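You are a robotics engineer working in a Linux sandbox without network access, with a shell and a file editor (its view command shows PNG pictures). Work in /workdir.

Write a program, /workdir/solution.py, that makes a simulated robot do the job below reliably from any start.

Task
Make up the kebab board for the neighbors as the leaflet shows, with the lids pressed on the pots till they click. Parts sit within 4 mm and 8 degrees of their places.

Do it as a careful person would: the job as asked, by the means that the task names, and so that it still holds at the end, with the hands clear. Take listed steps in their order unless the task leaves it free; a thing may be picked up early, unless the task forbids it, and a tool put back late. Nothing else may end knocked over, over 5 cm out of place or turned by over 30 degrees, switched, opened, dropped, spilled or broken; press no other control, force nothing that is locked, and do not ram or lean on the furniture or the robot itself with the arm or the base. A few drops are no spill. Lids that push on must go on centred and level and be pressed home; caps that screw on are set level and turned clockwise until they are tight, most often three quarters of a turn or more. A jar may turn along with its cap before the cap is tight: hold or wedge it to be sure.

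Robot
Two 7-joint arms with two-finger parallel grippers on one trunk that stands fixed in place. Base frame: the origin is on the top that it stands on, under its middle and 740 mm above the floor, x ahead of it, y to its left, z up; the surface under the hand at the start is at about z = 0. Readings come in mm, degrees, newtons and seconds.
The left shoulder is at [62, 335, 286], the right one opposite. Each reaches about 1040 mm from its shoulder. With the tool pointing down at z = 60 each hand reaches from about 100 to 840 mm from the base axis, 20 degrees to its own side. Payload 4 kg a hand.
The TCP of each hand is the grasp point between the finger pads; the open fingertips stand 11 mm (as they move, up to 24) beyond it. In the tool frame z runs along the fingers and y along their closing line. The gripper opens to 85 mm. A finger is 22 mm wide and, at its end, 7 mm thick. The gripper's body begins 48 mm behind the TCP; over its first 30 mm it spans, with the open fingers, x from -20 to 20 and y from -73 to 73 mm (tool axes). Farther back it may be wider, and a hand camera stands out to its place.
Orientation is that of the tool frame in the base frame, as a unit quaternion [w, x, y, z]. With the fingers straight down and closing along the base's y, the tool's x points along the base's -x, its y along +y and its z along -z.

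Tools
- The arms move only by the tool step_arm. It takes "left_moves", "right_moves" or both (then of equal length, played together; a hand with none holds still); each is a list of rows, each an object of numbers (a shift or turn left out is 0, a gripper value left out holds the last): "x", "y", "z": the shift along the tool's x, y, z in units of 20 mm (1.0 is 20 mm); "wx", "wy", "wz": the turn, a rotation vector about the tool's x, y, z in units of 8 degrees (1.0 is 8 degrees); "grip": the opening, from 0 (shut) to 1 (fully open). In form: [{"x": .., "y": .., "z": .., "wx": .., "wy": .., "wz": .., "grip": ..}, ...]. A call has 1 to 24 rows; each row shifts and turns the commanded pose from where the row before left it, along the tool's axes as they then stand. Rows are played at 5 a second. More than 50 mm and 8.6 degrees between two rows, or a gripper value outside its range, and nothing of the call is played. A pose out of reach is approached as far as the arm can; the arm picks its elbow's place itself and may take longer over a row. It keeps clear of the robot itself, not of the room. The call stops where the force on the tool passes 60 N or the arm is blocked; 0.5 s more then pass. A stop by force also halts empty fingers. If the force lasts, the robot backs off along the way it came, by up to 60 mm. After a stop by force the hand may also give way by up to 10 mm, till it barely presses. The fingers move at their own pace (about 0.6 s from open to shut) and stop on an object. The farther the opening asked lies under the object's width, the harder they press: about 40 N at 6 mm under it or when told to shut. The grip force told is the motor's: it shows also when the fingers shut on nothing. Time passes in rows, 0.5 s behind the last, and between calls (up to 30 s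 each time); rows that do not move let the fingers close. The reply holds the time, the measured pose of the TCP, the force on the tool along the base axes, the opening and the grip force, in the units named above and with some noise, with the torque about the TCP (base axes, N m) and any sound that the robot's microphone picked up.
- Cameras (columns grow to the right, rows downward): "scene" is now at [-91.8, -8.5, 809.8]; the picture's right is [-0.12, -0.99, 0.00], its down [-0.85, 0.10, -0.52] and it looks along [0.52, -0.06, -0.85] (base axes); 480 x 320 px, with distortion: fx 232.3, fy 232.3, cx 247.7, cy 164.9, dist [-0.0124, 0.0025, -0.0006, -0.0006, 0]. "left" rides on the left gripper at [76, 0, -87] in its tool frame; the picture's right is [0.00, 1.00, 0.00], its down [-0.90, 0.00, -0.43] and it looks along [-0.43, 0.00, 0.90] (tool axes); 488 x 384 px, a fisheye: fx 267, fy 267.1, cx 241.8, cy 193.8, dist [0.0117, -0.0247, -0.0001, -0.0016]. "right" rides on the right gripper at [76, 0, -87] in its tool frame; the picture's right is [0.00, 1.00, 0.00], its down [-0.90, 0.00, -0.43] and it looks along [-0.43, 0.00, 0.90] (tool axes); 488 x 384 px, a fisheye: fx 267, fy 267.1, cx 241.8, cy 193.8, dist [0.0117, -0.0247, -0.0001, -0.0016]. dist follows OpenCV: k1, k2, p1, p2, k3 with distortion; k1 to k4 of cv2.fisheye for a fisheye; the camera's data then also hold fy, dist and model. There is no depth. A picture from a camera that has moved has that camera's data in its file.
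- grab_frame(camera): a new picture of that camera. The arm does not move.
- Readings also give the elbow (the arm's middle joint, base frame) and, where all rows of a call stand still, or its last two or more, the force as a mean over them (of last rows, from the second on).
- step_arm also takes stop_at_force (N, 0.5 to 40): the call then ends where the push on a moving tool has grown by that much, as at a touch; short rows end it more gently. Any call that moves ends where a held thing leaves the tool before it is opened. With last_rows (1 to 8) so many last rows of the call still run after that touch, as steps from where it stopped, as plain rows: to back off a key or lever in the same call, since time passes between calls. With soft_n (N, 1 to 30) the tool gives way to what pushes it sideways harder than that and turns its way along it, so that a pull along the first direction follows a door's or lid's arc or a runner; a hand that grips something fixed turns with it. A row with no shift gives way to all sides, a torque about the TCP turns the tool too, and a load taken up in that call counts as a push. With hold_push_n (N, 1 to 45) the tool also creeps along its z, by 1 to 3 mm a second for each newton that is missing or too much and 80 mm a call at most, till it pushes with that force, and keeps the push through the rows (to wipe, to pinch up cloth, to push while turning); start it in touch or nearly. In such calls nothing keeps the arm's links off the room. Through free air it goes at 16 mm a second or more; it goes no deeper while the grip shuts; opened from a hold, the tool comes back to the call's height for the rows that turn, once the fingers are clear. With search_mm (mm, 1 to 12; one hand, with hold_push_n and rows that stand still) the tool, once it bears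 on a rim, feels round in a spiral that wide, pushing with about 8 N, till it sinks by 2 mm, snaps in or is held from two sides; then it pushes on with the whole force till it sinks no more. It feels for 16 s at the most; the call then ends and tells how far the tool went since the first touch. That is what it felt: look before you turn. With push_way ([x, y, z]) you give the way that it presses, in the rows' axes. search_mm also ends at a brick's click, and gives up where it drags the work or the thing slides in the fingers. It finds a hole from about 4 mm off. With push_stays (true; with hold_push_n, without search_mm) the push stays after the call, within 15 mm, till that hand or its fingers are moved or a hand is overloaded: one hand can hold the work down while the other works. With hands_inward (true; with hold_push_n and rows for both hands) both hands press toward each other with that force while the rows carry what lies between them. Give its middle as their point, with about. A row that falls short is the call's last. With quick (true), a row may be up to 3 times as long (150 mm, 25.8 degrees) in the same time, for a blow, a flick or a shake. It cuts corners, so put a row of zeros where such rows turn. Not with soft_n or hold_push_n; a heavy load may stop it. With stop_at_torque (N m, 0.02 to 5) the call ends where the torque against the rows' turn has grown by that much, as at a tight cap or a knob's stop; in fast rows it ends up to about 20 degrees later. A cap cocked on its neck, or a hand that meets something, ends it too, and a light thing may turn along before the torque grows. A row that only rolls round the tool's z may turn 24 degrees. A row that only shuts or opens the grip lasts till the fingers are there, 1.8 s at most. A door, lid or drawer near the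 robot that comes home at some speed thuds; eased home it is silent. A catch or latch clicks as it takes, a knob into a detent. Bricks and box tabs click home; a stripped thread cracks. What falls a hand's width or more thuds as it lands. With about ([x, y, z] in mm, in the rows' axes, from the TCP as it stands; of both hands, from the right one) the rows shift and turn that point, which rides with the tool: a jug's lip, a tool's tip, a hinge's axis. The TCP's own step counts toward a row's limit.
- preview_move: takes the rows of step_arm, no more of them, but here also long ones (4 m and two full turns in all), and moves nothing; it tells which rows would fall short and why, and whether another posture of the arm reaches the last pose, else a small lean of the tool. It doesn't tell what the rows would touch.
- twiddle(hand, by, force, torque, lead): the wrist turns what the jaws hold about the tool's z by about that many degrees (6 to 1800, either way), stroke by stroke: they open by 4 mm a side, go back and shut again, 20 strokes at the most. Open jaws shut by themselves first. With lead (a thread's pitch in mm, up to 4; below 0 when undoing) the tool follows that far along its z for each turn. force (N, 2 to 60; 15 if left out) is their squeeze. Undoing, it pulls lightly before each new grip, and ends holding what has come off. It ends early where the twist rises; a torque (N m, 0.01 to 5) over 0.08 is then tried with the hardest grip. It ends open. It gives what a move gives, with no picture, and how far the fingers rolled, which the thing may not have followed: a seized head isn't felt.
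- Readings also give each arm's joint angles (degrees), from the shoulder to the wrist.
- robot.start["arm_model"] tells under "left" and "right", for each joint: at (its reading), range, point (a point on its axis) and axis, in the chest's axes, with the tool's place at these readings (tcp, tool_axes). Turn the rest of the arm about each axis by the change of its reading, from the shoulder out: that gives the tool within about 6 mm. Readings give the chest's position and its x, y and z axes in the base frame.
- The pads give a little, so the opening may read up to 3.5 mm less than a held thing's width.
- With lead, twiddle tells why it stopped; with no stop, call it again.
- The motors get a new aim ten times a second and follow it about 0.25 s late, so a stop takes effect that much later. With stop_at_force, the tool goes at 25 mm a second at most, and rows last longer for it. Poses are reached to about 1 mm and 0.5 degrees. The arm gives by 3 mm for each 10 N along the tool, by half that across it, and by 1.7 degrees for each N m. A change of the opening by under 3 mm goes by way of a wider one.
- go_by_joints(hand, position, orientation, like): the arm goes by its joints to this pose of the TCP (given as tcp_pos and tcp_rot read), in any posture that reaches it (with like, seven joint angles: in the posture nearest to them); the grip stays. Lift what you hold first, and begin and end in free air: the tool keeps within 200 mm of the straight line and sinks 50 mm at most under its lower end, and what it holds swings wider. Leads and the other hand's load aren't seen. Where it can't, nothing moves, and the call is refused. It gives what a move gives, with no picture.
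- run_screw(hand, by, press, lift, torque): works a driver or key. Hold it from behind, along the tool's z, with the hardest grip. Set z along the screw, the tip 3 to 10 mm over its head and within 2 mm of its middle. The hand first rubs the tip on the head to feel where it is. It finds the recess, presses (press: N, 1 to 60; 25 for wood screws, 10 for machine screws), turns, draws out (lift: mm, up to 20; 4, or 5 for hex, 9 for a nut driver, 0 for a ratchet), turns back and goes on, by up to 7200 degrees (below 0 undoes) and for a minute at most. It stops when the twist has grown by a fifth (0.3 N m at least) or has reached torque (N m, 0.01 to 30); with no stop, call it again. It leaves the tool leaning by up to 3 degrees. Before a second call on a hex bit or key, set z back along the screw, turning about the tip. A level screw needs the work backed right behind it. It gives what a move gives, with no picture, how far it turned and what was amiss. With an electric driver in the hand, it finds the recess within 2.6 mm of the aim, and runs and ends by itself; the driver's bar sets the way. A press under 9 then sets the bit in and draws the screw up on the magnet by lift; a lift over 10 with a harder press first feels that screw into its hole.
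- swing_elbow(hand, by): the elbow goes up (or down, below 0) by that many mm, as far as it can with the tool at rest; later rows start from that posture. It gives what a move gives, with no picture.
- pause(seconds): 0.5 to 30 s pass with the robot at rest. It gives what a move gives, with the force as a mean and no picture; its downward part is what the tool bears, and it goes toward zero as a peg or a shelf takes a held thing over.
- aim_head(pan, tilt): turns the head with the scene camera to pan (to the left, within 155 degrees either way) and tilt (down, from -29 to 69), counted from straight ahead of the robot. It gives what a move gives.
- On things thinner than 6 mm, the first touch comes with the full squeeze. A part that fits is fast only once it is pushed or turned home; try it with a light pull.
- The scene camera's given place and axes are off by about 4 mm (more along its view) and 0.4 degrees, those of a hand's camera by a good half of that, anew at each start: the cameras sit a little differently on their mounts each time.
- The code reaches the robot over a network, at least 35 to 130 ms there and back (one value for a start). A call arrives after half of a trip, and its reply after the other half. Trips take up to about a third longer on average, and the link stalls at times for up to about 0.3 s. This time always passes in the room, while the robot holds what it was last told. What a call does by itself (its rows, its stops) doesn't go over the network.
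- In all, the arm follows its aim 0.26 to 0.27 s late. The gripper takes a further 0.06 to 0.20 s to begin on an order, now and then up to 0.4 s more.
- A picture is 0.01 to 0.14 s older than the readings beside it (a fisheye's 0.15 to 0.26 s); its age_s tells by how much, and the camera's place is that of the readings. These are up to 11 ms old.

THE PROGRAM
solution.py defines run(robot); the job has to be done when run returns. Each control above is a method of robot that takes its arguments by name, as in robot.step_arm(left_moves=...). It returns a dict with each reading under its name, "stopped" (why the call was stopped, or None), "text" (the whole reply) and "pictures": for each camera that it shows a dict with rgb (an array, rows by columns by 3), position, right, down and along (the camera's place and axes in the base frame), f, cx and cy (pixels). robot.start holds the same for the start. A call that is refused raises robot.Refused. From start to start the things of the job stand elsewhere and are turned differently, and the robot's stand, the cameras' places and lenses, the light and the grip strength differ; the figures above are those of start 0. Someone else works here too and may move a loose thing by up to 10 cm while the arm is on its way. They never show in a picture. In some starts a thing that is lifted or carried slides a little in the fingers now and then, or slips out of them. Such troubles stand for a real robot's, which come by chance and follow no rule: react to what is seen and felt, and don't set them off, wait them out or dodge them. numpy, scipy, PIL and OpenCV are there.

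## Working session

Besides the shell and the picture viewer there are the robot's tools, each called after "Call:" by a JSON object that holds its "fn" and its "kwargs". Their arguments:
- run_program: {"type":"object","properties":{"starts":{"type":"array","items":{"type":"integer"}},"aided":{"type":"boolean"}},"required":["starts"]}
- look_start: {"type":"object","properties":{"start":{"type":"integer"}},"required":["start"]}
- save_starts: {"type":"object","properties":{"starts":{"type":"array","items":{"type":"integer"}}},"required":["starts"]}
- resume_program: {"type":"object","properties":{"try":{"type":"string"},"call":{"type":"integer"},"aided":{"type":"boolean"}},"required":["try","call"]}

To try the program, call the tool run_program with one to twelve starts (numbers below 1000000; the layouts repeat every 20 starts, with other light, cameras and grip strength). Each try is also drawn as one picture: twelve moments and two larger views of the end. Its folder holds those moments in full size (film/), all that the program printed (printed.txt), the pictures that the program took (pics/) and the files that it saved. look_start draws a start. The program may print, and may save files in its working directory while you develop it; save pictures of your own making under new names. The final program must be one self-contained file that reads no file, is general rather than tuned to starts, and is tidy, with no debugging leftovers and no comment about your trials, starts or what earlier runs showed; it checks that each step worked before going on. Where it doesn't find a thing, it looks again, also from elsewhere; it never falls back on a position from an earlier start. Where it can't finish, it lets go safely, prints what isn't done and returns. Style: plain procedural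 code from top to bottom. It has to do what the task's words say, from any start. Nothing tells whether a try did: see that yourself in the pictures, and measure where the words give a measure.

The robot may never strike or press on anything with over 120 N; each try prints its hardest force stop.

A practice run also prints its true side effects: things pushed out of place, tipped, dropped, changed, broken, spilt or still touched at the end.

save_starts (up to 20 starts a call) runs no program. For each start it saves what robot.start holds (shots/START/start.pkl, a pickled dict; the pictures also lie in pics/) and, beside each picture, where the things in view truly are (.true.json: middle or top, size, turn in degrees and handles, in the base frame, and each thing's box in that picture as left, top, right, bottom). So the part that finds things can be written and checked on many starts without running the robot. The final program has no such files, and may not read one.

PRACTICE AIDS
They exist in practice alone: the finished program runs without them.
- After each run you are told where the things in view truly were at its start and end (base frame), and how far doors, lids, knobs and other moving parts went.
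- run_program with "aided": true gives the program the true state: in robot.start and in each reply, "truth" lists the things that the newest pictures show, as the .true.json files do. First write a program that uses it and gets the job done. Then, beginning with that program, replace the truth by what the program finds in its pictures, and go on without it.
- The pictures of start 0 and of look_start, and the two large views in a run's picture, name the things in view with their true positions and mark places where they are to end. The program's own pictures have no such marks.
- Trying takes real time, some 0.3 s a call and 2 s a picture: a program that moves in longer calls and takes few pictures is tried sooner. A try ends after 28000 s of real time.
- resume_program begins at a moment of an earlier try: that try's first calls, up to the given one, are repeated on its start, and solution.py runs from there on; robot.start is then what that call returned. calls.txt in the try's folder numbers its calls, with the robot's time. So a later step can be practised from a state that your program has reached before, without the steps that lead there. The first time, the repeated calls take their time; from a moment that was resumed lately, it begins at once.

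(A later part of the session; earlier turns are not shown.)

View /workdir/out/a.png

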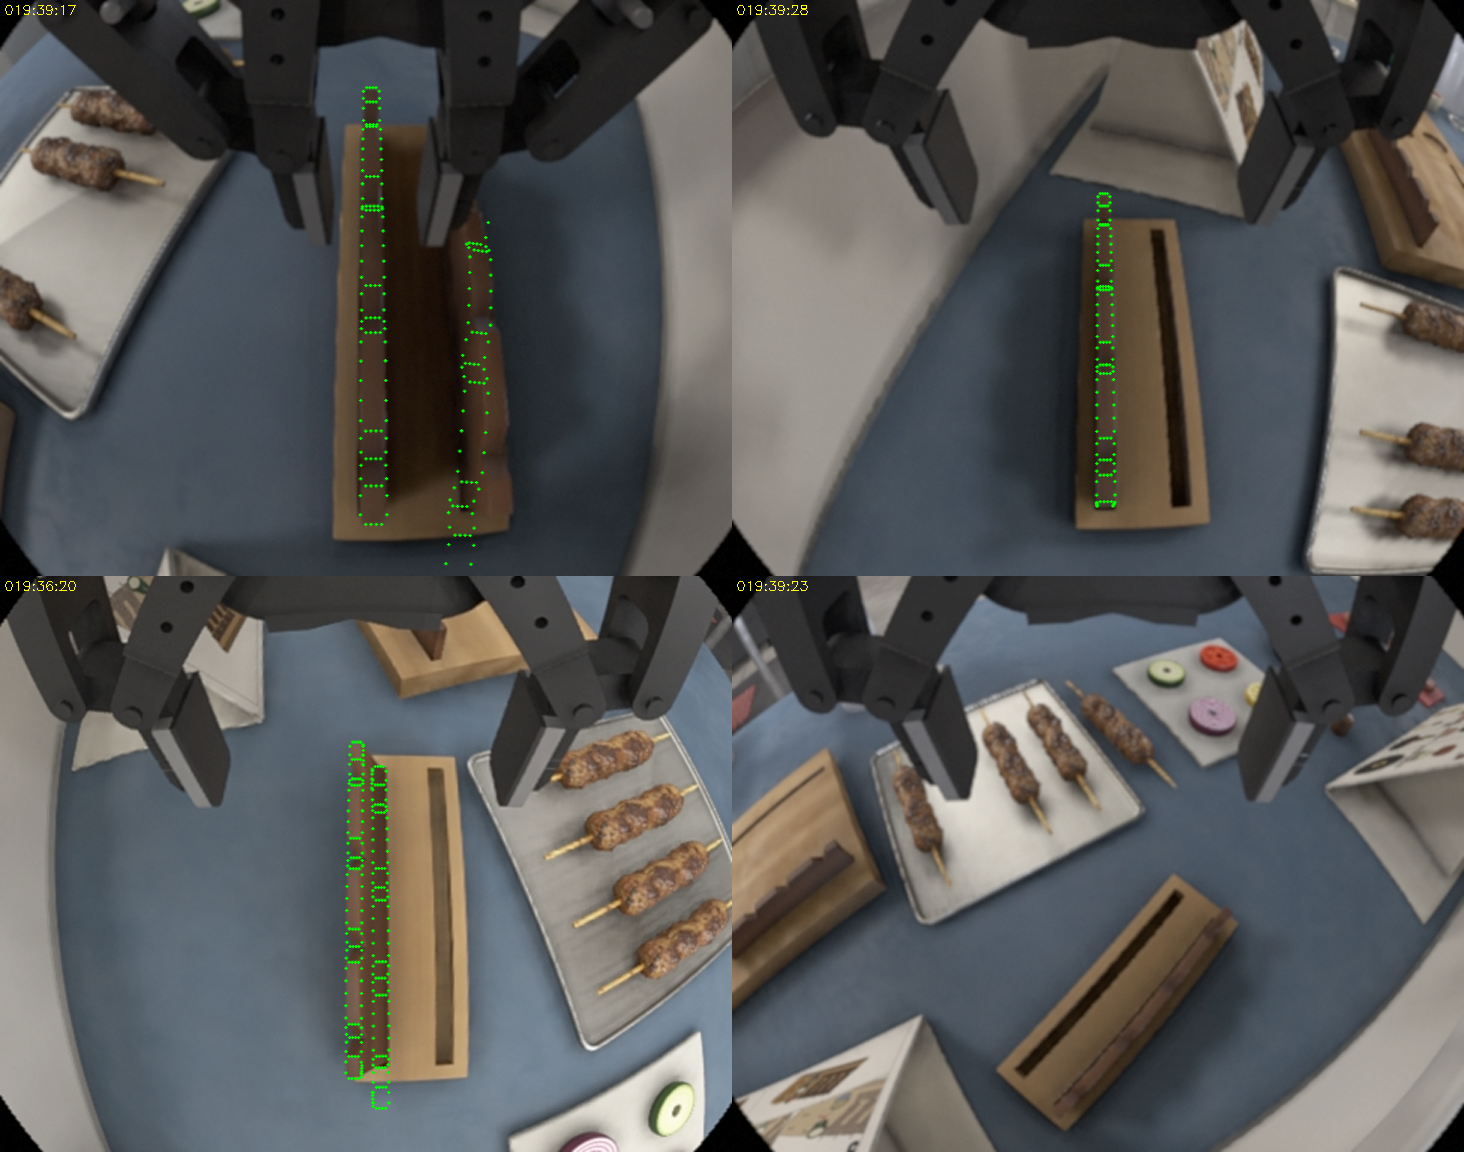

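```bash
cd /workdir && wc -l src/*.py && cat src/e_job.py
```

```text
  326 src/a_geometry.py
  117 src/b_fit.py
  291 src/c_find.py
  285 src/d_motion.py
  572 src/e_job.py
 1591 total


# ---------------------------------------------------------------- keeping track of the room

HOVER = 110
PARTS = list(dict.fromkeys(kind for kind, _ in STEPS))
SURVEY = [(540, 380), (330, 400), (170, 280), (170, -280), (200, -500), (350, -400), (540, -400), (200, 500)]


def waiting(kind):
    return [thing for thing in THINGS if thing['kind'] == kind and thing['step'] is None]


def placed(step):
    return next((thing for thing in THINGS if thing['step'] == step), None)


def missing(kind):
    """How many things of a kind are still needed and not yet found."""
    return sum(other == kind for other, _ in STEPS) - sum(thing['kind'] == kind for thing in THINGS)


def forget(thing):
    THINGS[:] = [other for other in THINGS if other is not thing]


def covers(but=None):
    """What can hide a thing from a camera."""
    return [solid for thing in THINGS if thing is not but for solid in solids_of(thing['kind'], thing['pose'])]


def in_view(pic, thing):
    corners = put(thing['pose'], KINDS[thing['kind']]['hulls'][0])
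    eye = pic['eye'][:3, 3]
    return (in_frame(pic, project(pic, put(inv(pic['eye']), corners))).all()
            and norm(thing['pose'][:2, 3] - eye[:2]) < 0.8 * eye[2]
            and hidden(eye, corners, pic['blockers'] + covers(thing)).mean() < 0.3)


def scan(pic, kinds):
    """Brings the list of the things of these kinds that wait in their usual attitude up to date with a picture."""
    eye, board = pic['eye'][:3, 3], dict(kind='board', pose=STATE['board'])
    old = [thing for thing in THINGS if thing['kind'] in kinds and thing['step'] is None and not thing['fallen']]
    kept = [thing for thing in old if not in_view(pic, thing)]
    for thing in old:
        forget(thing)
    found = [thing for kind in kinds for thing in detect(
        [pic], kind, THINGS + [board], eye, 1.1 * eye[2], hints=[other['pose'] for other in old if other['kind'] == kind])]
    found = [thing for thing in found if convincing(thing, old)]
    for thing in sorted(found + kept, key=lambda thing: 0.15 * any(thing is other for other in kept) - thing['score']):
        if missing(thing['kind']) > 0 and not any(overlap(thing, other) for other in THINGS + [board]):
            THINGS.append(thing)


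def set_board(place):
    for thing in THINGS:
        if thing['step'] is not None:
            thing['pose'] = place @ inv(STATE['board']) @ thing['pose']
    STATE['board'] = place


def locate_board():
    """Finds the board with the scene camera, and gives the picture."""
    for hand in HANDS:
        park(hand)
    for tilt in (60, 66, 52):
        call('aim_head', pan=0, tilt=tilt)
        pic = look('scene')
        board, edges = find_board(pic)
        if edges > 0.6:
            set_board(board)
            return pic
    raise RuntimeError('the board was not found')


def calibrate(hand):
    """Looks at the board from four sides to find its pose and how the camera sits on its mount."""
    middle, pics = put(STATE['board'], (0, 0, 28)), []
    x, y, _ = middle - SHOULDER[hand]
    for turn, height in ((60, 200), (150, 150), (215, 190), (300, 130))[::1 if hand == 'left' else -1]:
        pics.append(view(middle, height, [hand], [np.degrees(np.arctan2(y, x)) + turn], [0]))
    board = fit('board', STATE['board'], pics[:1], (8, 8, 0, 0, 0, 2))[0]
    board, edges, _, mount = fit('board', board, pics, (3, 3, 0, 0, 0, 1), mount_sigma=(2, 2, 2, 0.4, 0.4, 0.4))
    if edges < 0.6:
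        raise RuntimeError('the board does not look as expected')
    STATE['board'], ARMS[hand]['mount'] = board, mount
    balance_colours(pics[1])


def note_leaflets(pic):
    STATE['wall'] = find_wall(pic)
    STATE['leaflets'] = [solid for place in find_leaflets(pic) for solid in solids_of('leaflet', place)]


def survey():
    """Finds the board, the wall and the leaflets, calibrates the cameras on the board, and looks for the parts."""
    pic = locate_board()
    balance_colours(pic)
    note_leaflets(pic)
    for hand in HANDS[::-1]:
        calibrate(hand)
    STATE['scene_mount'] = fit('board', STATE['board'], [pic], (0,) * 6, mount_sigma=(4, 4, 6, 0.5, 0.5, 0.4))[3]
    note_leaflets(dict(pic, eye=pic['eye'] @ STATE['scene_mount']))
    ROOM.extend([np.array([(-1.0, 0, 0, STATE['wall'])]), planes_of(prism(rectangle(110, 3000, STATE['wall']), 200, 240))])
    for x, y in SURVEY:
        kinds = [kind for kind in PARTS if missing(kind) > 0]
        for pic in glance((x, y + STATE['board'][1, 3], 20), 220) if kinds else []:
            scan(pic, kinds)


def glance(target, height, **options):
    """A list with one picture of the target, or with none where no hand gets there."""
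    try:
        return [view(target, height, **options)]
    except RuntimeError:
        return []


def all_round(spot):
    """Pictures of a spot from three sides, other ones each time."""
    STATE['side'] = (STATE.get('side', -50) + 50) % 120
    target, pics = (spot[0], spot[1], max(spot[2], 20)), []
    for side in (0, 120, 240):
        yaws = STATE['side'] + side + np.arange(-40, 41, 20)
        pics += glance(target, 120, yaws=yaws, leans=[20]) or glance(target, 170, yaws=yaws, leans=(10, 0, -10))
    return pics


def identify(kind, spot, pics):
    """Notes the thing of this kind that the pictures show near the spot, in whatever attitude."""
    usual, fallen = (detect(pics, kind, THINGS, spot, 70, fallen) if pics else [] for fallen in (False, True))
    for thing in sorted(usual + fallen, key=lambda thing: 0.03 * thing['fallen'] - thing['score']):
        sure = thing['edges'] > 0.52 and thing['colours'] > 0.45 or thing['edges'] > 0.66 and thing['colours'] > 0.25
        if sure and not any(apart(thing['pose'], other['pose']) < 9 for other in THINGS):
            THINGS.append(dict(thing, pose=nearest_spin(kind, thing['pose'], thing['pose']), pics=pics))
            return


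def find_again(thing, spot):
    """Looks at a thing that is not as expected from all sides, and notes it anew."""
    pics = all_round(spot)
    forget(thing)
    STATE['last_seen'] = spot
    identify(thing['kind'], spot, pics)


def search(kind, near):
    """Looks for one more thing of a kind, in any attitude: first near a spot, then all over the table."""
    count, near = missing(kind), np.array([min(near[0], STATE['wall'] - 130), near[1], 20])
    spots = sorted(grid((130, 330, 530), range(-700, 701, 200), [20]), key=lambda spot: norm(spot - near))
    for spot in [near, *spots]:
        for pic in glance(spot, 220):
            for guess in detect([pic], kind, THINGS, spot, 250, True):
                if missing(kind) > 0 and guess['score'] > 0.4:
                    identify(kind, guess['pose'][:3, 3], all_round(guess['pose'][:3, 3]))
            if missing(kind) >= count:
                scan(pic, [kind])
        if missing(kind) < count:
            return


# ---------------------------------------------------------------- choosing a grip

def spins_of(kind):
    return np.array([level((0, 0, 0), spin) for spin in sorted({0, 180, *KINDS[kind]['spins']})])


def nearest_spin(kind, place, like):
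    """Of the poses in which a thing looks the same, the one that is turned most like another."""
    spins = KINDS[kind]['spins']
    if kind == 'kebab':
        return place @ pose(turn=(np.degrees(np.arctan2(-place[2, 1], place[2, 2])), 0, 0))
    if len(spins) > 2:
        across = inv(place)[:3, :3] @ like[:3, 0]
        spins = [np.degrees(np.arctan2(across[1], across[0]))]
    return max((place @ level((0, 0, 0), spin) for spin in spins), key=lambda option: option[:3, 0] @ like[:3, 0])


def seat_of(step):
    kind, place = STEPS[step]
    if kind == 'lid':
        return raised(placed(step - 3)['pose'], 19)
    return STATE['board'] @ place


def grips_of(kind):
    """The tool poses, in a thing's frame, in which it can be set into its seat, each with what its slant costs."""
    spec = KINDS[kind]
    slants = [(lean, 0) for lean in (0, 10, -10, 20, -20, 30, -30, 40, -40)]
    slants += [(0, roll) for roll in (8, -8, 16, -16) if kind == 'kebab']
    for along in {'rest': (0, 50, -50), 'kebab': (0, 25, -25)}.get(kind, (0,)):
        for lean, roll in slants:
            slope, rise = np.sin(np.radians(lean)), 27 * abs(np.sin(np.radians(roll)))
            grip = pose(turn=(roll, 0, 0)) @ tool_pose((along + 16 * slope, 0, spec['tip'] + 11 * abs(slope) + rise), 0, lean)
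            yield behind(grip, fingertip(spec['width'])), (lean ** 2 + 8 * roll ** 2) / 12 + 60 * (along != 0)


def pinches_of(thing):
    """The tool poses, in a thing's frame, that hold it from above as it lies, each with its width and its cost."""
    for middle, across, width in KINDS[thing['kind']]['pinches']:
        for side in (1, -1):
            frame = pose(middle, Rotation.align_vectors([side * np.array(across)], [(0, 1, 0)])[0].as_rotvec(degrees=True))
            down = -(thing['pose'] @ frame)[2, :3]
            for lean in range(-45, 46, 15):
                tool = frame @ pose(turn=(0, np.degrees(np.arctan2(down[0], down[2])) + lean, 0))
                slant = angle(tool[:3, 2], -thing['pose'][2, :3])
                for past in (2.5, 9) if slant < 65 else ():
                    yield behind(tool, fingertip(width) - past), width, slant ** 2 / 60 + 20 - 2 * past + (middle[0] / 20) ** 2


def reluctance(tools):
    """What it costs to try again where a grip came to nothing."""
    return sum(60 * (norm((tools - miss)[:, :3] * (40, 40, 40, 1), axis=(1, 2)) < 20) for miss in MISSES)


def seat_trouble(hand, step, grip, solids):
    """What it costs to set a thing into its seat, for each of the grip's spins."""
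    kind = STEPS[step][0]
    costs = trouble(hand, seat_of(step) @ spins_of(kind) @ grip, KINDS[kind]['opening'], solids, (0, 40, HOVER))
    return costs if kind == 'kebab' else costs.min()


def plan(thing, step):
    """The cheapest way for one hand to hold a thing both where it is and at its seat."""
    kind, options = thing['kind'], []
    spec, solids, spins = KINDS[kind], obstacles(thing), spins_of(kind)
    for hand in HANDS:
        for grip, slant in grips_of(kind):
            if options and slant >= min(option['cost'] for option in options):
                continue
            tools = thing['pose'] @ spins @ grip
            cost = trouble(hand, tools, spec['opening'], solids, (0, 40, HOVER)) + reluctance(tools)
            cost += seat_trouble(hand, step, grip, solids) + slant + 25 * ARMS[hand]['parked']
            options.append(dict(cost=cost.min(), hand=hand, grip=spins[cost.argmin()] @ grip, width=spec['width'], opening=spec['opening']))
    return min(options, key=lambda option: option['cost'])


def plan_relay(thing, step):
    """The cheapest way for one hand to lift a thing as it lies, so that the other can take it over."""
    solids, pinches, options = obstacles(thing), [], []
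    for grip, width, slant in pinches_of(thing):
        tool = (thing['pose'] @ grip)[None]
        for opening in {min(width + room, OPEN) for room in (9, 13, 20)}:
            cost = crowding(tool, opening, solids + solids_of(thing['kind'], thing['pose']), (0, 20, 40, HOVER))
            cost += crowding(tool, width, solids) + reluctance(tool) + slant + (width + 20 - opening) ** 2 / 8
            pinches += [dict(cost=cost[0] + awkwardness(hand, tool, (0, HOVER)).min(), hand=hand, grip=grip, width=width, opening=opening)
                        for hand in HANDS if cost[0] < 2 * HOPELESS]
    for pinch in sorted(pinches, key=lambda pinch: pinch['cost'])[:12]:
        if not options or pinch['cost'] + 40 < min(option['cost'] for option in options):
            options.append(dict(pinch, relay=True, cost=pinch['cost'] + plan_meeting(pinch, step, solids)['cost']))
    return min(options, key=lambda option: option['cost'], default=dict(cost=np.inf))


def plan_meeting(pinch, step, solids):
    """Where and how the other hand takes over a thing that is held in this pinch."""
    kind, giver, taker = STEPS[step][0], pinch['hand'], OTHER[pinch['hand']]
    spec, grips, options = KINDS[kind], [], []
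    in_the_way = hand_solids(pinch['grip'], pinch['width']) + gripper_solids(pinch['grip'], pinch['opening'])
    for grip, slant in grips_of(kind):
        tools = spins_of(kind) @ grip
        costs = crowding(tools, spec['opening'], in_the_way, (0, 40, HOVER)) + reluctance(inv(pinch['grip']) @ tools)
        grips += zip(costs + slant + seat_trouble(taker, step, grip, solids), tools)
    places = poses(np.repeat([(330, 0, 250), (400, 0, 220)], 500, 0), Rotation.random(1000, 0))
    giving = awkwardness(giver, places @ pinch['grip'], (0, 80)).min(1)
    places = places[np.argsort(giving)[:150]]
    giving = trouble(giver, places @ pinch['grip'], OPEN, solids, (0, 80))
    for cost, grip in sorted(grips, key=lambda option: option[0])[:4]:
        wrists = (places @ (behind(pinch['grip'], WRIST) - behind(grip, WRIST)))[:, 1, 3] * MIRROR[giver][1]
        costs = cost + (giving + trouble(taker, places @ grip, OPEN, solids, (0, HOVER))) / 2 + np.maximum(300 - wrists, 0) ** 2 / 100
        options.append(dict(cost=costs.min(), hand=taker, grip=grip, width=spec['width'], opening=spec['opening'],
                            place=places[costs.argmin()]))
    return min(options, key=lambda option: option['cost'])


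def choose(step):
    """The waiting thing that is best taken for this step, a fallen one first, and the way to take it."""
    options = []
    for thing in waiting(STEPS[step][0]):
        way = plan(thing, step)
        if thing['fallen'] and way['cost'] > 150:
            way = min(way, plan_relay(thing, step), key=lambda option: option['cost'] + 100 * ('relay' in option))
        options.append((way['cost'] - 50 * thing['score'] - 300 * thing['fallen'], thing, way))
    return min(options, key=lambda option: option[0])[1:]


# ---------------------------------------------------------------- picking up

def refit(thing, pic):
    """Corrects a thing's pose by one more picture. Tells whether it shows there as expected."""
    kind = thing['kind']
    if thing['fallen']:
        place = fit(kind, thing['pose'], thing['pics'] + [pic], (2, 2, 2, 4, 3, 3))[0]
        edges = fit(kind, place, [pic], (0.3,) * 6)[1]
    else:
        place, edges, _, _ = fit(kind, thing['pose'], [pic], (0.3 if kind == 'pita' else 3, 3, 0.7, 0, 0, 2), floor=KINDS[kind]['stand'] - 1)
    if edges < 0.42 or apart(place, thing['pose']) > 10 or kind == 'kebab' and direction([pic], place) < -0.7:
        return False
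    thing['pose'] = nearest_spin(kind, place, thing['pose'])
    return True


def grasp(thing, way):
    """From above a thing, looks closer and shuts the fingers on it. Tells whether they hold it."""
    hand, grip, start = way['hand'], way['grip'], ARMS[way['hand']]['aim']
    set_gap(hand, way['opening'])
    if move(hand, behind(thing['pose'] @ grip, 40), 12, stop_at_force=8) and refit(thing, look(hand)):
        goal = thing['pose'] @ grip
        steer(hand, behind(goal, 36))
        feel(hand, goal[:3, 3] - tool_of(hand)[:3, 3], 6)
        if apart(goal, tool_of(hand)) < 4:
            set_gap(hand, 0)
        if -5 < gap_of(hand) - way['width'] < 3:
            in_hand = pose((inv(tool_of(hand)) @ goal)[:3, 3] * (1, 0, 1)) @ inv(grip)
            ARMS[hand]['load'] = dict(thing, in_hand=in_hand, width=gap_of(hand))
            return True
        set_gap(hand, way['opening'])
    MISSES.extend([thing['pose'] @ grip, thing['pose'] @ grip @ level((0, 0, 0), 180)])
    withdraw(hand, apart(start, tool_of(hand)))
    set_gap(hand, OPEN)
    return False


def drag(thing):
    """Draws a thing, with the shut fingertips pressed on it, toward more room. Gives the spot where it should now be."""
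    solids, skin = obstacles(thing), KINDS[thing['kind']]['skin'][:, 0]
    ways = np.r_[ring(15, 0), ring(28, 0), ring(42, 0)]
    places = np.array([[pose(share * way) @ thing['pose'] for share in (0, 0.5, 1)] for way in ways])
    room = clearances(places, np.c_[skin, np.zeros(len(skin))], solids)
    blocked = np.maximum(np.minimum(room[:, :1], 1) - 1 - room, 0).sum((1, 2))
    way = ways[np.argmin((np.maximum(30 - room[:, 2], 0) ** 2).sum(1) + 300 * blocked)]
    plumb = thing['pose'][:3, 3] + grid([0], [0], range(100))
    top = plumb[distance(plumb, solids_of(thing['kind'], thing['pose'])[0]) < 0][-1]
    tools = np.array([behind(tool_pose(top, yaw, lean), fingertip(0)) for yaw in range(0, 360, 30) for lean in (-15, 0, 15)])
    hand, tool = easiest(HANDS, tools, 0, solids, crowding(pose(way) @ tools, 0, solids))
    travel(hand, behind(tool, 80), 80)
    set_gap(hand, 0)
    if move(hand, behind(tool, 20), 12, stop_at_force=8) and not feel(hand, 26 * tool[:3, 2], 4):
        play(hand, [pose(share * way) @ ARMS[hand]['aim'] for share in np.linspace(-0.3, 1, 20).clip(0)], hold_push_n=6)
    release(hand, 0, 80)
    return top + way


def pick(step):
    """Tries to pick up a thing for this step. Gives the hand that holds it, or None."""
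    kind = STEPS[step][0]
    thing, way = choose(step)
    hand, expected = way['hand'], thing['pose']
    STATE['last_seen'] = expected[:3, 3]
    if (thing['fallen'] or kind in ('kebab', 'lid')) and way['cost'] > 400 - 70 * len(MISSES):
        MISSES.clear()
        find_again(thing, drag(thing))
        return None
    MISSES.append(expected @ way['grip'])
    if way['cost'] > 4 * HOPELESS:
        forget(thing)
        raise RuntimeError('no hand can grip the %s' % kind)
    travel(hand, behind(expected @ way['grip'], HOVER), HOVER)
    MISSES.pop()
    pic = look(hand)
    if thing['fallen']:
        seen = refit(thing, pic)
    else:
        scan(pic, [other for other in PARTS if waiting(other) or missing(other) > 0])
        thing = min(waiting(kind), key=lambda other: apart(other['pose'], expected), default=thing)
        seen = apart(thing['pose'], expected) < 25 and any(thing is other for other in THINGS)
        if not seen and missing(kind) <= 0:
            return None
        thing['pose'] = nearest_spin(kind, thing['pose'], expected)
        if seen and norm(turn_of(inv(expected) @ thing['pose'])) > 12:
            return None
    if not seen or not grasp(thing, way):
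        if seen or thing['fallen']:
            find_again(thing, expected[:3, 3])
        else:
            search(kind, expected[:3, 3])
        return None
    ROOM.extend(stand_of(thing))
    forget(thing)
    shift(hand, (0, 0, 30), 8)
    move(hand, raised(behind(ARMS[hand]['aim'], 70), 70 * (1 + tool_of(hand)[2, 2])))
    return hand_over(way, step) if 'relay' in way else hand


def hand_over(pinch, step):
    """Passes what is held in this pinch to the other hand. Gives that hand, or None where it does not get it."""
    giver, taker = pinch['hand'], OTHER[pinch['hand']]
    load = ARMS[giver]['load']
    for _ in range(4):
        relay = plan_meeting(dict(pinch, grip=inv(load['in_hand'])), step, obstacles())
        if holds(giver):
            travel(giver, relay['place'] @ inv(load['in_hand']))
        if not holds(giver):
            return None
        tool, expected = tool_of(giver), tool_of(giver) @ load['in_hand']
        fly(taker, behind(expected @ relay['grip'], HOVER), HOVER)
        pics = [look(giver), look(taker)]
        starts = [tool @ pose((0, 0, slide)) @ load['in_hand'] @ upset for slide in (0, 6, 12) for upset in (np.eye(4), *upsets(load['kind']))]
        fits = [fit(load['kind'], start, pics, (3, 1.5, 3, 3, 4, 3), pivot=tool) for start in starts]
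        found = max(fits, key=lambda result: result[1] + 0.04 * result[0][:3, 2] @ expected[:3, 2])[0]
        thing = dict(load, pose=nearest_spin(load['kind'], found, expected), pics=pics)
        if holds(giver) and angle(found[:3, 2], expected[:3, 2]) < 20:
            if grasp(thing, relay):
                ARMS[taker]['load']['pose'] = level((*load['pose'][:2, 3], 50))
                release(giver, pinch['opening'], 80)
                park(giver)
                return taker
            MISSES.append(load['in_hand'] @ relay['grip'])
        load['pose'], load['in_hand'] = load['pose'] @ inv(expected) @ thing['pose'], inv(tool) @ thing['pose']
    return None


def release(hand, opening, by=HOVER):
    set_gap(hand, opening)
    ARMS[hand]['load'] = None
    withdraw(hand, by)
    set_gap(hand, OPEN)


# ---------------------------------------------------------------- setting down

def measure(hand, step):
    """Looks at how the load sits in the fingers and where its seat is. Tells whether the board is as expected."""
    load, pic, tool = ARMS[hand]['load'], look(hand), tool_of(hand)
    kind, place = load['kind'], tool @ load['in_hand']
    if kind not in ('kebab', 'pita'):
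        pivot = level(tool[:3, 3], np.degrees(np.arctan2(-tool[0, 1], tool[1, 1])))
        fits = [fit(kind, raised(place, -slide), [pic], (1, 0.3, 3, 0.3, 2.5, 0.3), pivot) for slide in (0, 8, 16)]
        found, edges, _, _ = fits[np.argmax([result[1] - 0.02 * index for index, result in enumerate(fits)])]
        if edges > 0.45:
            place, load['in_hand'] = found, inv(tool) @ found
    held = solids_of(kind, place)
    board, edges, seen, _ = fit('board', STATE['board'], [pic], (2, 2, 0, 0, 0, 0.5), blockers=covers() + held)
    if edges > 0.55:
        set_board(board)
    if kind == 'lid':
        pot = placed(step - 3)
        found, pot_edges, _, _ = fit(pot['kind'], pot['pose'], [pic], (1, 1, 0, 0, 0, 0), floor=28, blockers=held)
        if pot_edges > 0.45:
            pot['pose'] = found
    return edges > 0.5 or seen < 0.15


def lower(hand, step, seat, aside):
    """Lowers the load toward its seat till it touches. Gives how far above its place it came to rest."""
    kind = STEPS[step][0]
    for index, height in enumerate(KINDS[kind]['depth'] + np.array([9, 6, 4, 2])):
        if index == 1 and holds(hand):
            measure(hand, step)
        goal = nearest_spin(kind, seat_of(step), seat) @ pose((0, aside, 0)) @ inv(ARMS[hand]['load']['in_hand'])
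        if not holds(hand) or not steer(hand, raised(goal, height), 1 if index < 2 else 0.7, stop_at_force=4):
            break
    else:
        feel(hand, (0, 0, goal[2, 3] - tool_of(hand)[2, 3] - 5), 4, 3)
    return tool_of(hand)[2, 3] - goal[2, 3]


def deliver(hand, step):
    """Tries to set the hand's load into its seat. Tells whether it was let go there."""
    load, spec = ARMS[hand]['load'], KINDS[STEPS[step][0]]
    STATE['clicked'] = False
    for attempt, aside in enumerate((0, 0, 1.5, -1.5, 0)):
        seats = np.array([seat_of(step) @ level((0, 0, 0), spin) for spin in spec['spins']])
        seat = seats[trouble(hand, seats @ inv(load['in_hand']), spec['opening'], obstacles(), (0, 40, HOVER)).argmin()]
        travel(hand, raised(seat @ inv(load['in_hand']), 80), 80)
        if holds(hand) and not measure(hand, step):
            locate_board()
            continue
        early = lower(hand, step, seat, aside) if holds(hand) else np.inf
        if not holds(hand):
            return False
        if load['kind'] == 'lid' and early < 12:
            play(hand, [ARMS[hand]['aim']] * 8, hold_push_n=18)
        if STATE['clicked'] if load['kind'] == 'lid' else early < (spec['depth'] - 4 if attempt < 4 else 30):
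            release(hand, spec['opening'])
            THINGS.append(dict(load, pose=nearest_spin(load['kind'], seat_of(step), seat), step=step))
            return True
        shift(hand, (0, 0, max(80 - early, 0)), 12)
    return False


def let_go(hand):
    """Sets what the hand still holds down where it came from, and opens the fingers."""
    load = ARMS[hand]['load']
    if load and holds(hand):
        try:
            travel(hand, raised(load['pose'] @ inv(load['in_hand']), 60), 60)
        except RuntimeError:
            print('The %s is set down where the hand is.' % load['kind'])
        if holds(hand):
            feel(hand, (0, 0, -tool_of(hand)[2, 3]), 4)
    if load:
        STATE['last_seen'] = tool_of(hand)[:3, 3]
        release(hand, min(load['width'] + 20, OPEN), 80 * holds(hand))
    return load


# ---------------------------------------------------------------- checking the work

def sits(step, pics):
    """Tells whether the pictures show this step's thing in its place."""
    thing = placed(step)
    kind = thing['kind']
    seat = nearest_spin(kind, STATE['board'] @ STEPS[step][1], thing['pose'])
    sigma = (2, 2, 2, 2 * (kind != 'kebab'), 2, 2)
    place, edges, _, _ = fit(kind, seat, pics, sigma, floor=28, blockers=covers(thing))
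    rivals = [fit(kind, place @ upset, pics, sigma, floor=28, blockers=covers(thing))[1] for upset in upsets(kind) if thing['fallen']]
    off = turn_of(inv(seat) @ nearest_spin(kind, place, seat))
    if edges + 0.04 < max([0.52, *rivals]) or apart(place, seat) > 3.5 or norm(off) > 6:
        return False
    thing.update(pose=level((*place[:2, 3], seat[2, 3]), turn_of(seat)[2]), fallen=False)
    return True


def verify(step, pics):
    """Checks a step, if need be from all sides. A thing that is off its place counts as waiting again."""
    spot = placed(step)['pose'][:3, 3]
    if (placed(step)['fallen'] or not sits(step, pics)) and not sits(step, all_round(spot)):
        find_again(placed(step), spot)


def review():
    """Looks over the finished board once more."""
    pics = [pic for u in (-110, 110) for pic in all_round(put(STATE['board'], (u, 0, 70)))]
    for step, (kind, _) in enumerate(STEPS):
        if placed(step) and kind in ('kebab', 'lid', 'pita'):
            verify(step, pics)


# ---------------------------------------------------------------- the job

def do_step(step):
    kind = STEPS[step][0]
    MISSES.clear()
    for _ in range(20):
        if not waiting(kind):
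            search(kind, STATE['last_seen'])
        if not waiting(kind):
            raise RuntimeError('no %s was found' % kind)
        try:
            hand = pick(step)
            if hand and holds(hand) and deliver(hand, step):
                verify(step, [look(hand)])
        except RuntimeError as problem:
            print('Trying again:', problem)
        if placed(step):
            return
        if any([let_go(hand) for hand in HANDS]):
            search(kind, STATE['last_seen'])
    raise RuntimeError('the %s could not be set in its place' % kind)


def job(robot):
    begin(robot)
    try:
        survey()
        STATE['last_seen'] = STATE['board'][:3, 3]
        for _ in range(3):
            steps = [step for step in range(len(STEPS)) if not placed(step)]
            for step in steps:
                do_step(step)
            if steps:
                review()
    except (RuntimeError, robot.Refused) as problem:
        print('Stopped:', problem)
    for hand in HANDS:
        try:
            let_go(hand)
            park(hand)
        except (RuntimeError, robot.Refused) as problem:
            print('The %s hand stays where it is: %s' % (hand, problem))
    undone = ['%s (step %d)' % (kind, step + 1) for step, (kind, _) in enumerate(STEPS) if not placed(step)]
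    print('Not done: ' + ', '.join(undone) if undone else 'The kebab board is made up.')
```

```bash
cd /workdir && cat src/c_find.py
```

```text
# ---------------------------------------------------------------- finding things in pictures

BOARD_COLOUR = np.log([1.34, 1.03, 0.725])


def ramp(values, low, high):
    return np.clip((values - low) / (high - low), 0, 1)


def colour_maps(pic):
    """How much each pixel has of each colour, from 0 to 1."""
    logs = np.log(pic['smooth'] + 4) - np.float32(STATE['balance'].get(pic['camera'], 0))
    soft = cv2.GaussianBlur(logs, (0, 0), 0.6 if pic['camera'] == 'scene' else 1.3)
    red, yellow = soft[..., 0] - soft[..., 1], soft[..., 1] - soft[..., 2]
    warmth, rust = red + yellow, red - 0.45 * yellow
    light = cv2.GaussianBlur(logs.mean(2), (0, 0), 0.5)
    size = 15 if pic['camera'] == 'scene' else 61
    around = np.minimum(cv2.blur(cv2.morphologyEx(light, cv2.MORPH_OPEN, np.ones((size, size))), (size, size)), np.median(light))
    plain = ramp(np.abs(rust), 0.16, 0.1) * ramp(warmth, 0.42, 0.3)
    return dict(
        warm=ramp(warmth, 0.2, 0.4), table=ramp(warmth, -0.1, -0.22), paper=ramp(warmth, -0.16, -0.04) * ramp(warmth, 0.45, 0.3),
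        walnut=ramp(rust, 0.14, 0.21) * ramp(rust, 0.55, 0.45) * ramp(light - around, 0.9, 0.5),
        meat=ramp(rust, 0.1, 0.17) * ramp(rust, 0.45, 0.35),
        toast=ramp(rust, 0.08, 0.03) * ramp(yellow, 0.05, 0.22) * ramp(red, -0.04, 0.02),
        yellow=ramp(yellow, 0.45, 0.7) * ramp(rust, -0.02, -0.1), red=ramp(rust, 0.33, 0.48),
        green=ramp(yellow - red, 0.08, 0.22) * ramp(red, 0, -0.1), blue=ramp(warmth, -0.38, -0.52),
        pale=plain * ramp(warmth, -0.22, -0.1) * ramp(light - around, -0.5, -0.1),
        white=plain * ramp(warmth, -0.3, -0.2) * ramp(light - around, 0.2, 0.5))


def maps_of(pic):
    if 'maps' not in pic:
        pic['maps'] = colour_maps(pic)
    return pic['maps']


def lookup(pic, image, points):
    """The image's values at points given in the camera's frame, and which of them it shows."""
    pixels = project(pic, points)
    columns, rows = np.moveaxis((pixels + 0.5).astype(int), -1, 0)
    return image[rows.clip(0, image.shape[0] - 1), columns.clip(0, image.shape[1] - 1)], in_frame(pic, pixels)


def shadow(pic, things):
    """The part of the picture that these things cover."""
    mask = np.zeros(pic['rgb'].shape[:2], np.uint8)
    for thing in things:
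        spec = KINDS[thing['kind']]
        points = put(inv(pic['eye']) @ thing['pose'], np.r_[spec['edges'][:, 0] * (thing['kind'] != 'kebab'), spec['hulls'][0]])
        if points[:, 2].min() > 5:
            cv2.fillConvexPoly(mask, cv2.convexHull(project(pic, points).round().astype(np.int32)), 1)
    return cv2.dilate(mask, np.ones((3, 3)))


def paint_of(pic, kind, known):
    """The picture as layers: the kind's side colour, its top colour, and where no known thing is."""
    colours, free = KINDS[kind]['colours'], 1 - shadow(pic, known)
    return np.dstack([maps_of(pic)[colours[0]], maps_of(pic)[colours[-1]], free])


def likeness(pic, paint, kind, places, floor=-99):
    """How well the colours inside and just outside its contour suit a thing at each pose, from 0 to 1."""
    spec, count = KINDS[kind], len(places)
    to_camera = (inv(pic['eye']) @ places).astype(np.float32)
    turns, shifts = to_camera[:, :3, :3], to_camera[:, :3, 3]
    eyes = -np.einsum('pji,pj->pi', turns, shifts)

    def facing(points, normals):
        above = places[:, 2, :3] @ points.T + places[:, 2, 3:] > floor
        return (eyes @ normals.T - (points * normals).sum(1)) * above

    def colours(pairs, points):
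        values, shown = lookup(pic, paint, np.einsum('pij,pj->pi', turns[pairs], points.astype(np.float32)) + shifts[pairs])
        return values[:, :2], values[:, 2] * shown

    points, normals = spec['skin'].swapaxes(0, 1)
    weights = facing(points, normals) / norm(eyes, axis=1, keepdims=True)
    pairs, rows = np.nonzero(weights > 0.05)
    values, free = colours(pairs, points[rows])
    share = np.where(normals[rows, 2] > 0.9, values[:, 1], values[:, 0])
    weights = weights[pairs, rows]
    inside = np.bincount(pairs, weights * share * free, count) / (np.bincount(pairs, weights * (0.4 + 0.6 * free), count) + 1e-6)

    points, _, first, second = spec['contour'][::max(1, len(spec['contour']) // 250)].swapaxes(0, 1)
    pairs, rows = np.nonzero((facing(points, first) > 0) & (facing(points, second) > 0))
    sight, outward = points[rows] - eyes[pairs], (first - second)[rows]
    reach = 2 + 1.5 * norm(sight, axis=1, keepdims=True) / pic['f']
    values, free = colours(pairs, points[rows] + reach * unit(np.cross(np.cross(sight, outward), sight)))
    return inside * (1 - 0.8 * np.bincount(pairs, values.max(1) * free, count) / (np.bincount(pairs, minlength=count) + 1e-6))


def poses(positions, turns):
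    result = np.tile(np.eye(4), (len(positions), 1, 1))
    result[:, :3, :3], result[:, :3, 3] = turns.as_matrix(), positions
    return result


def bottoms(kind, places):
    return (places[:, 2, :3] @ np.concatenate(KINDS[kind]['hulls']).T).min(1) + places[:, 2, 3]


def guesses(pic, paint, kind, fallen, centre, reach, random):
    """Random poses that put some point of the thing on its colour: as it waits, or in any attitude."""
    spec, eye, count = KINDS[kind], pic['eye'][:3, 3], 4000 if fallen else 1500
    spots = np.c_[centre[:2] + random.uniform(-reach, reach, (60000, 2)), np.full(60000, 20)]
    spots = spots[(spots[:, 0] > -80) & (spots[:, 0] < STATE['wall'] + 20)]
    values, shown = lookup(pic, paint, put(inv(pic['eye']), spots))
    weights = values[:, 1 - fallen:2].max(1) ** 2 * values[:, 2] * shown
    if weights.sum() < 1:
        return np.zeros((0, 4, 4))
    spots = random.choice(spots, count, p=weights / weights.sum(dtype=float))
    turns = Rotation.from_rotvec(random.uniform(0, 2 * np.pi, (count, 1)) * (0, 0, 1))
    if fallen:
        turns = turns * Rotation.from_euler('xy', random.uniform(-1, 1, (count, 2)) ** (1, 3) * (np.pi, 0.5))
    places = poses(np.zeros((count, 3)), turns)
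    heights = random.choice((0, 0, 8, 28), count) - bottoms(kind, places) if fallen else spec['height']
    anchors = turns.apply(random.choice(spec['skin'][:, 0], count))
    places[:, :3, 3] = eye + (spots - eye) * ((anchors[:, 2] + heights - eye[2]) / (20 - eye[2]))[:, None] - anchors
    return places


def candidates(pics, paints, kind, fallen, centre, reach, count):
    """The poses near the centre whose colours suit the pictures best, each with its likeness."""
    spec, random = KINDS[kind], np.random.default_rng(0)
    places = np.concatenate([guesses(pic, paint, kind, fallen, centre, reach, random) for pic, paint in zip(pics, paints)])
    size = norm(spec['hulls'][0], axis=1).max()
    floor = -99 if fallen else spec['stand'] - 1
    for spread, kept in ((8, 10), (6, 8), (5, 6), (4, 4), (3, 3), (2, 2), (1.5, 2), (0, 1)):
        scores = sum(likeness(pic, paint, kind, places, floor) for pic, paint in zip(pics, paints)) / len(pics)
        best = distinct(kind, places, scores, kept * count, 12 + spread / 2)
        places, scores = places[best], scores[best]
        if not spread or not len(places):
            return list(zip(scores, places))
        places = np.repeat(places, 30, 0)
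        nudges = random.normal(size=(len(places), 7)) * spread * (np.arange(len(places)) % 30 / 20)[:, None]
        shifts = (nudges[:, :3] + nudges[:, 6:] * places[:, :3, 0] * (size > 50) * size / 25) * (1, 1, fallen)
        turns = Rotation.from_rotvec(nudges[:, 3:6] * (fallen, fallen, 1) / (min(size, 25), size, size))
        places = poses(places[:, :3, 3] + shifts, Rotation.from_matrix(places[:, :3, :3]) * turns)
        if fallen:
            lows = bottoms(kind, places)
            places[:, 2, 3] += lows.clip(0, 60) - lows


def distinct(kind, places, scores, count, gap):
    """The indices of the best poses that differ from each other, the more so along a long thing."""
    spec = KINDS[kind]
    length = spec['hulls'][0][:, 0].max()
    ends = places[:, :3, 0] * length / 2 * (len(spec['spins']) < 3)
    tops = places[:, :3, 2] * 15 * (kind != 'kebab')
    scores, found = scores.copy(), []
    while len(found) < count and len(scores) and scores.max() > 0.15:
        best = scores.argmax()
        found.append(best)
        turned = np.minimum(norm(ends - ends[best], axis=1), norm(ends + ends[best], axis=1)) + norm(tops - tops[best], axis=1)
        shifted = norm(put(inv(places[best]), places[:, :3, 3]) * (min(1, 20 / length), 1, 1), axis=1)
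        scores[np.hypot(shifted, turned) < gap] = 0
    return np.array(found, int)


def upsets(kind):
    """The ways to turn a thing over in which it keeps nearly its outline."""
    if kind == 'pita':
        return [pose((0, 0, 10), (0, turn, 0)) @ pose((0, 0, -10)) for turn in (114, -114)]
    return [pose(turn=(180, 0, 0))] if kind in ('rest', 'lid') else []


def look_alikes(kind, fallen):
    """The changes of a thing's pose that its colours hardly show."""
    changes = [pose((x, 0, 0)) for x in {'rest': (-50, -30, -15, 15, 30, 50), 'kebab': (-24, -12, 12, 24)}.get(kind, ())]
    if fallen and kind != 'kebab':
        tilts = [pose(turn=side * axis) for side in (20, -20, 10, -10) for axis in np.eye(3)[:1 if kind == 'rest' else 2]]
        changes += upsets(kind) + tilts + upsets(kind)
    return changes


def bluntness(pic, place):
    """Positive where the skewer's end on the pose's x side looks blunt, negative where it looks pointed."""
    xs, eye = np.arange(74, 110, 0.5), put(inv(place), pic['eye'][:3, 3])
    facing = place @ pose(turn=(np.degrees(np.arctan2(-eye[1], eye[2])), 0, 0))
    points = put(facing, grid(xs, np.arange(-6, 6.1, 0.5), [0]).reshape(len(xs), -1, 3))
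    pixels = project(pic, put(inv(pic['eye']), points))
    if not in_frame(pic, pixels).all() or hidden(pic['eye'][:3, 3], points, pic['blockers']).any():
        return 0
    strip = sample(pic['smooth'], pixels) @ (np.eye(3) - 0.25)
    ground, middle = strip[:, (0, 1, 2, -3, -2, -1)].mean(1), strip[:20, 8:-8].mean(0)
    wood = middle[norm(middle - ground[:20].mean(0), axis=1).argmax()] - ground
    widths = ((strip[:, 4:-4].mean(1) - ground) * wood).sum(1) / ((wood ** 2).sum(1) + 50)
    shapes = [[np.interp(xs, (end - taper, end, end + 0.3), (1, 0.16, 0)) for end in np.arange(94, 106, 0.25)] for taper in (0.5, 12.5)]
    shapes = ndimage.gaussian_filter1d(shapes, 1.4 * norm(eye - (100, 0, 0)) / pic['f'], mode='nearest')
    blunt, pointed = 1.004 - (unit(shapes) @ unit(widths)).max(1) ** 2
    return np.log(pointed / blunt)


def direction(pics, place):
    """Positive where a kebab points the way that its pose says, negative where it points the other way."""
    return sum(bluntness(pic, place) - bluntness(pic, place @ level((0, 0, 0), 180)) for pic in pics)


def judge(pics, paints, kind, start, fallen):
    """Fits a thing to the pictures from a first guess, and scores it by its edges and colours."""
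    spec = KINDS[kind]
    swing = 230 / norm(spec['hulls'][0], axis=1).max()
    floor = -99 if fallen else spec['stand'] - 1
    sigma = (3, 3, 1.5 * (kind == 'kebab'), 0, 0, swing * (len(spec['spins']) < 3))
    place, edges, seen, _ = fit(kind, start, pics, (3, 3, 3, 8, min(swing, 6), min(swing, 6)) if fallen else sigma, floor=floor)
    colours = np.mean([likeness(pic, paint, kind, place[None], floor)[0] for pic, paint in zip(pics, paints)])
    return dict(kind=kind, pose=place, step=None, fallen=fallen, edges=edges, colours=colours, seen=seen,
                score=edges * (colours + 0.5) / 1.5 * min(1, 0.6 + 0.6 * seen))


def overlap(thing, other):
    """Tells whether a part would take up some of another thing's room."""
    depths = distance(put(inv(other['pose']) @ thing['pose'], KINDS[thing['kind']]['skin'][:, 0]), planes_of(KINDS[other['kind']]['hulls'][0]))
    return (depths < 2).mean() > (0.25 if thing['kind'] == other['kind'] else 0.08) or apart(thing['pose'], other['pose']) < 22


def by_score(things):
    return sorted(things, key=lambda thing: -thing['score'])


def detect(pics, kind, known, centre, reach, fallen=False, hints=()):
    """The things of a kind that the pictures show near the centre, besides the known ones; the surest first."""
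    paints, found = [paint_of(pic, kind, known) for pic in pics], []
    starts = [place for colours, place in candidates(pics, paints, kind, fallen, centre, reach, 7) if colours > 0.3]
    for thing in by_score(judge(pics, paints, kind, start, fallen) for start in [*hints, *starts]):
        if thing['score'] > 0.25 and len(found) < (2 if fallen else 6) and not any(overlap(thing, other) for other in found):
            for change in look_alikes(kind, fallen):
                thing = by_score([thing, judge(pics, paints, kind, thing['pose'] @ change, fallen)])[0]
            if kind == 'kebab' and direction(pics, thing['pose']) < 0:
                thing['pose'] = thing['pose'] @ level((0, 0, 0), 180)
            found.append(thing)
    return by_score(found)


def convincing(thing, earlier):
    """Tells whether a find is sure. Clear edges are enough where such a thing was seen earlier."""
    spare = thing['edges'] - KINDS[thing['kind']]['least']
    if spare > 0.1 and any(other['kind'] == thing['kind'] and apart(other['pose'], thing['pose']) < 5 for other in earlier):
        return True
    return spare > 0 and thing['colours'] > 0.35 and thing['seen'] > 0.5 and thing['score'] > 0.42


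def large_likeness(pic, kind, places):
    spec, to_camera = KINDS[kind], (inv(pic['eye']) @ places).astype(np.float32)
    inside, around = (np.prod(lookup(pic, maps_of(pic)[spec['colour']], points @ to_camera[:, :3, :3].swapaxes(1, 2)
                                     + to_camera[:, None, :3, 3]), 0).mean(1) for points in (spec['inside'], spec['around']))
    return inside * (1 - around)


def large_candidates(pic, kind, spots, yaws, count):
    """The poses of the board or a leaflet, at these spots and turns, whose colours suit the picture best."""
    scores = np.array([large_likeness(pic, kind, poses(spots, Rotation.from_euler('z', yaw, degrees=True))) for yaw in yaws])
    best, found = scores.max(0), []
    for _ in range(count):
        found.append(level(spots[best.argmax()], yaws[scores[:, best.argmax()].argmax()]))
        best[norm(spots - found[-1][:3, 3], axis=1) < 200] = 0
    return found


def find_board(pic):
    """The board's pose and the share of its edges that were found."""
    place, = large_candidates(pic, 'board', grid(range(150, 650, 12), range(-500, 501, 12), [0]), range(0, 180, 4), 1)
    fits = [fit('board', place @ level((0, 0, 0), yaw), [pic], (7, 7, 0, 0, 0, 2))[:2] for yaw in (0, 180)]
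    return max(fits, key=lambda result: result[1])


def find_leaflets(pic):
    places = large_candidates(pic, 'leaflet', grid(range(250, STATE['wall'] - 100, 8), range(-1000, 1001, 12), [0]), range(-20, 21, 4), 3)
    fits = [fit('leaflet', place, [pic], (10, 10, 0, 0, 0, 3))[:2] for place in places]
    fits = [result for result in fits if large_likeness(pic, 'leaflet', result[0][None])[0] > 0.35]
    least = min(0.66, max((edges for _, edges in fits), default=0))
    return [place for place, edges in fits if edges >= least]


def find_wall(pic):
    """How far ahead the table's top ends."""
    xs = np.arange(500, 1000, 4)
    points = grid(xs, range(-900, 901, 10), [0]).reshape(len(xs), -1, 3)
    table = np.prod(lookup(pic, maps_of(pic)['table'], put(inv(pic['eye']), points)), 0).mean(1)
    return xs[np.argmax(np.maximum(table[:-4] - 3 * table[4:], 0) * (xs[:-4] > 560)) + 2]


def balance_colours(pic):
    """Sets the camera's colour balance by the board's wood."""
    points = put(STATE['board'], grid(range(-180, 20, 10), range(-60, 61, 10), [28]))
    colours, shown = lookup(pic, pic['smooth'], put(inv(pic['eye']), points))
    shown &= ~hidden(pic['eye'][:3, 3], points, pic['blockers'])
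    STATE['balance'][pic['camera']] = np.log(np.median(colours[shown], 0) + 4) - BOARD_COLOUR
    pic.pop('maps', None)
```

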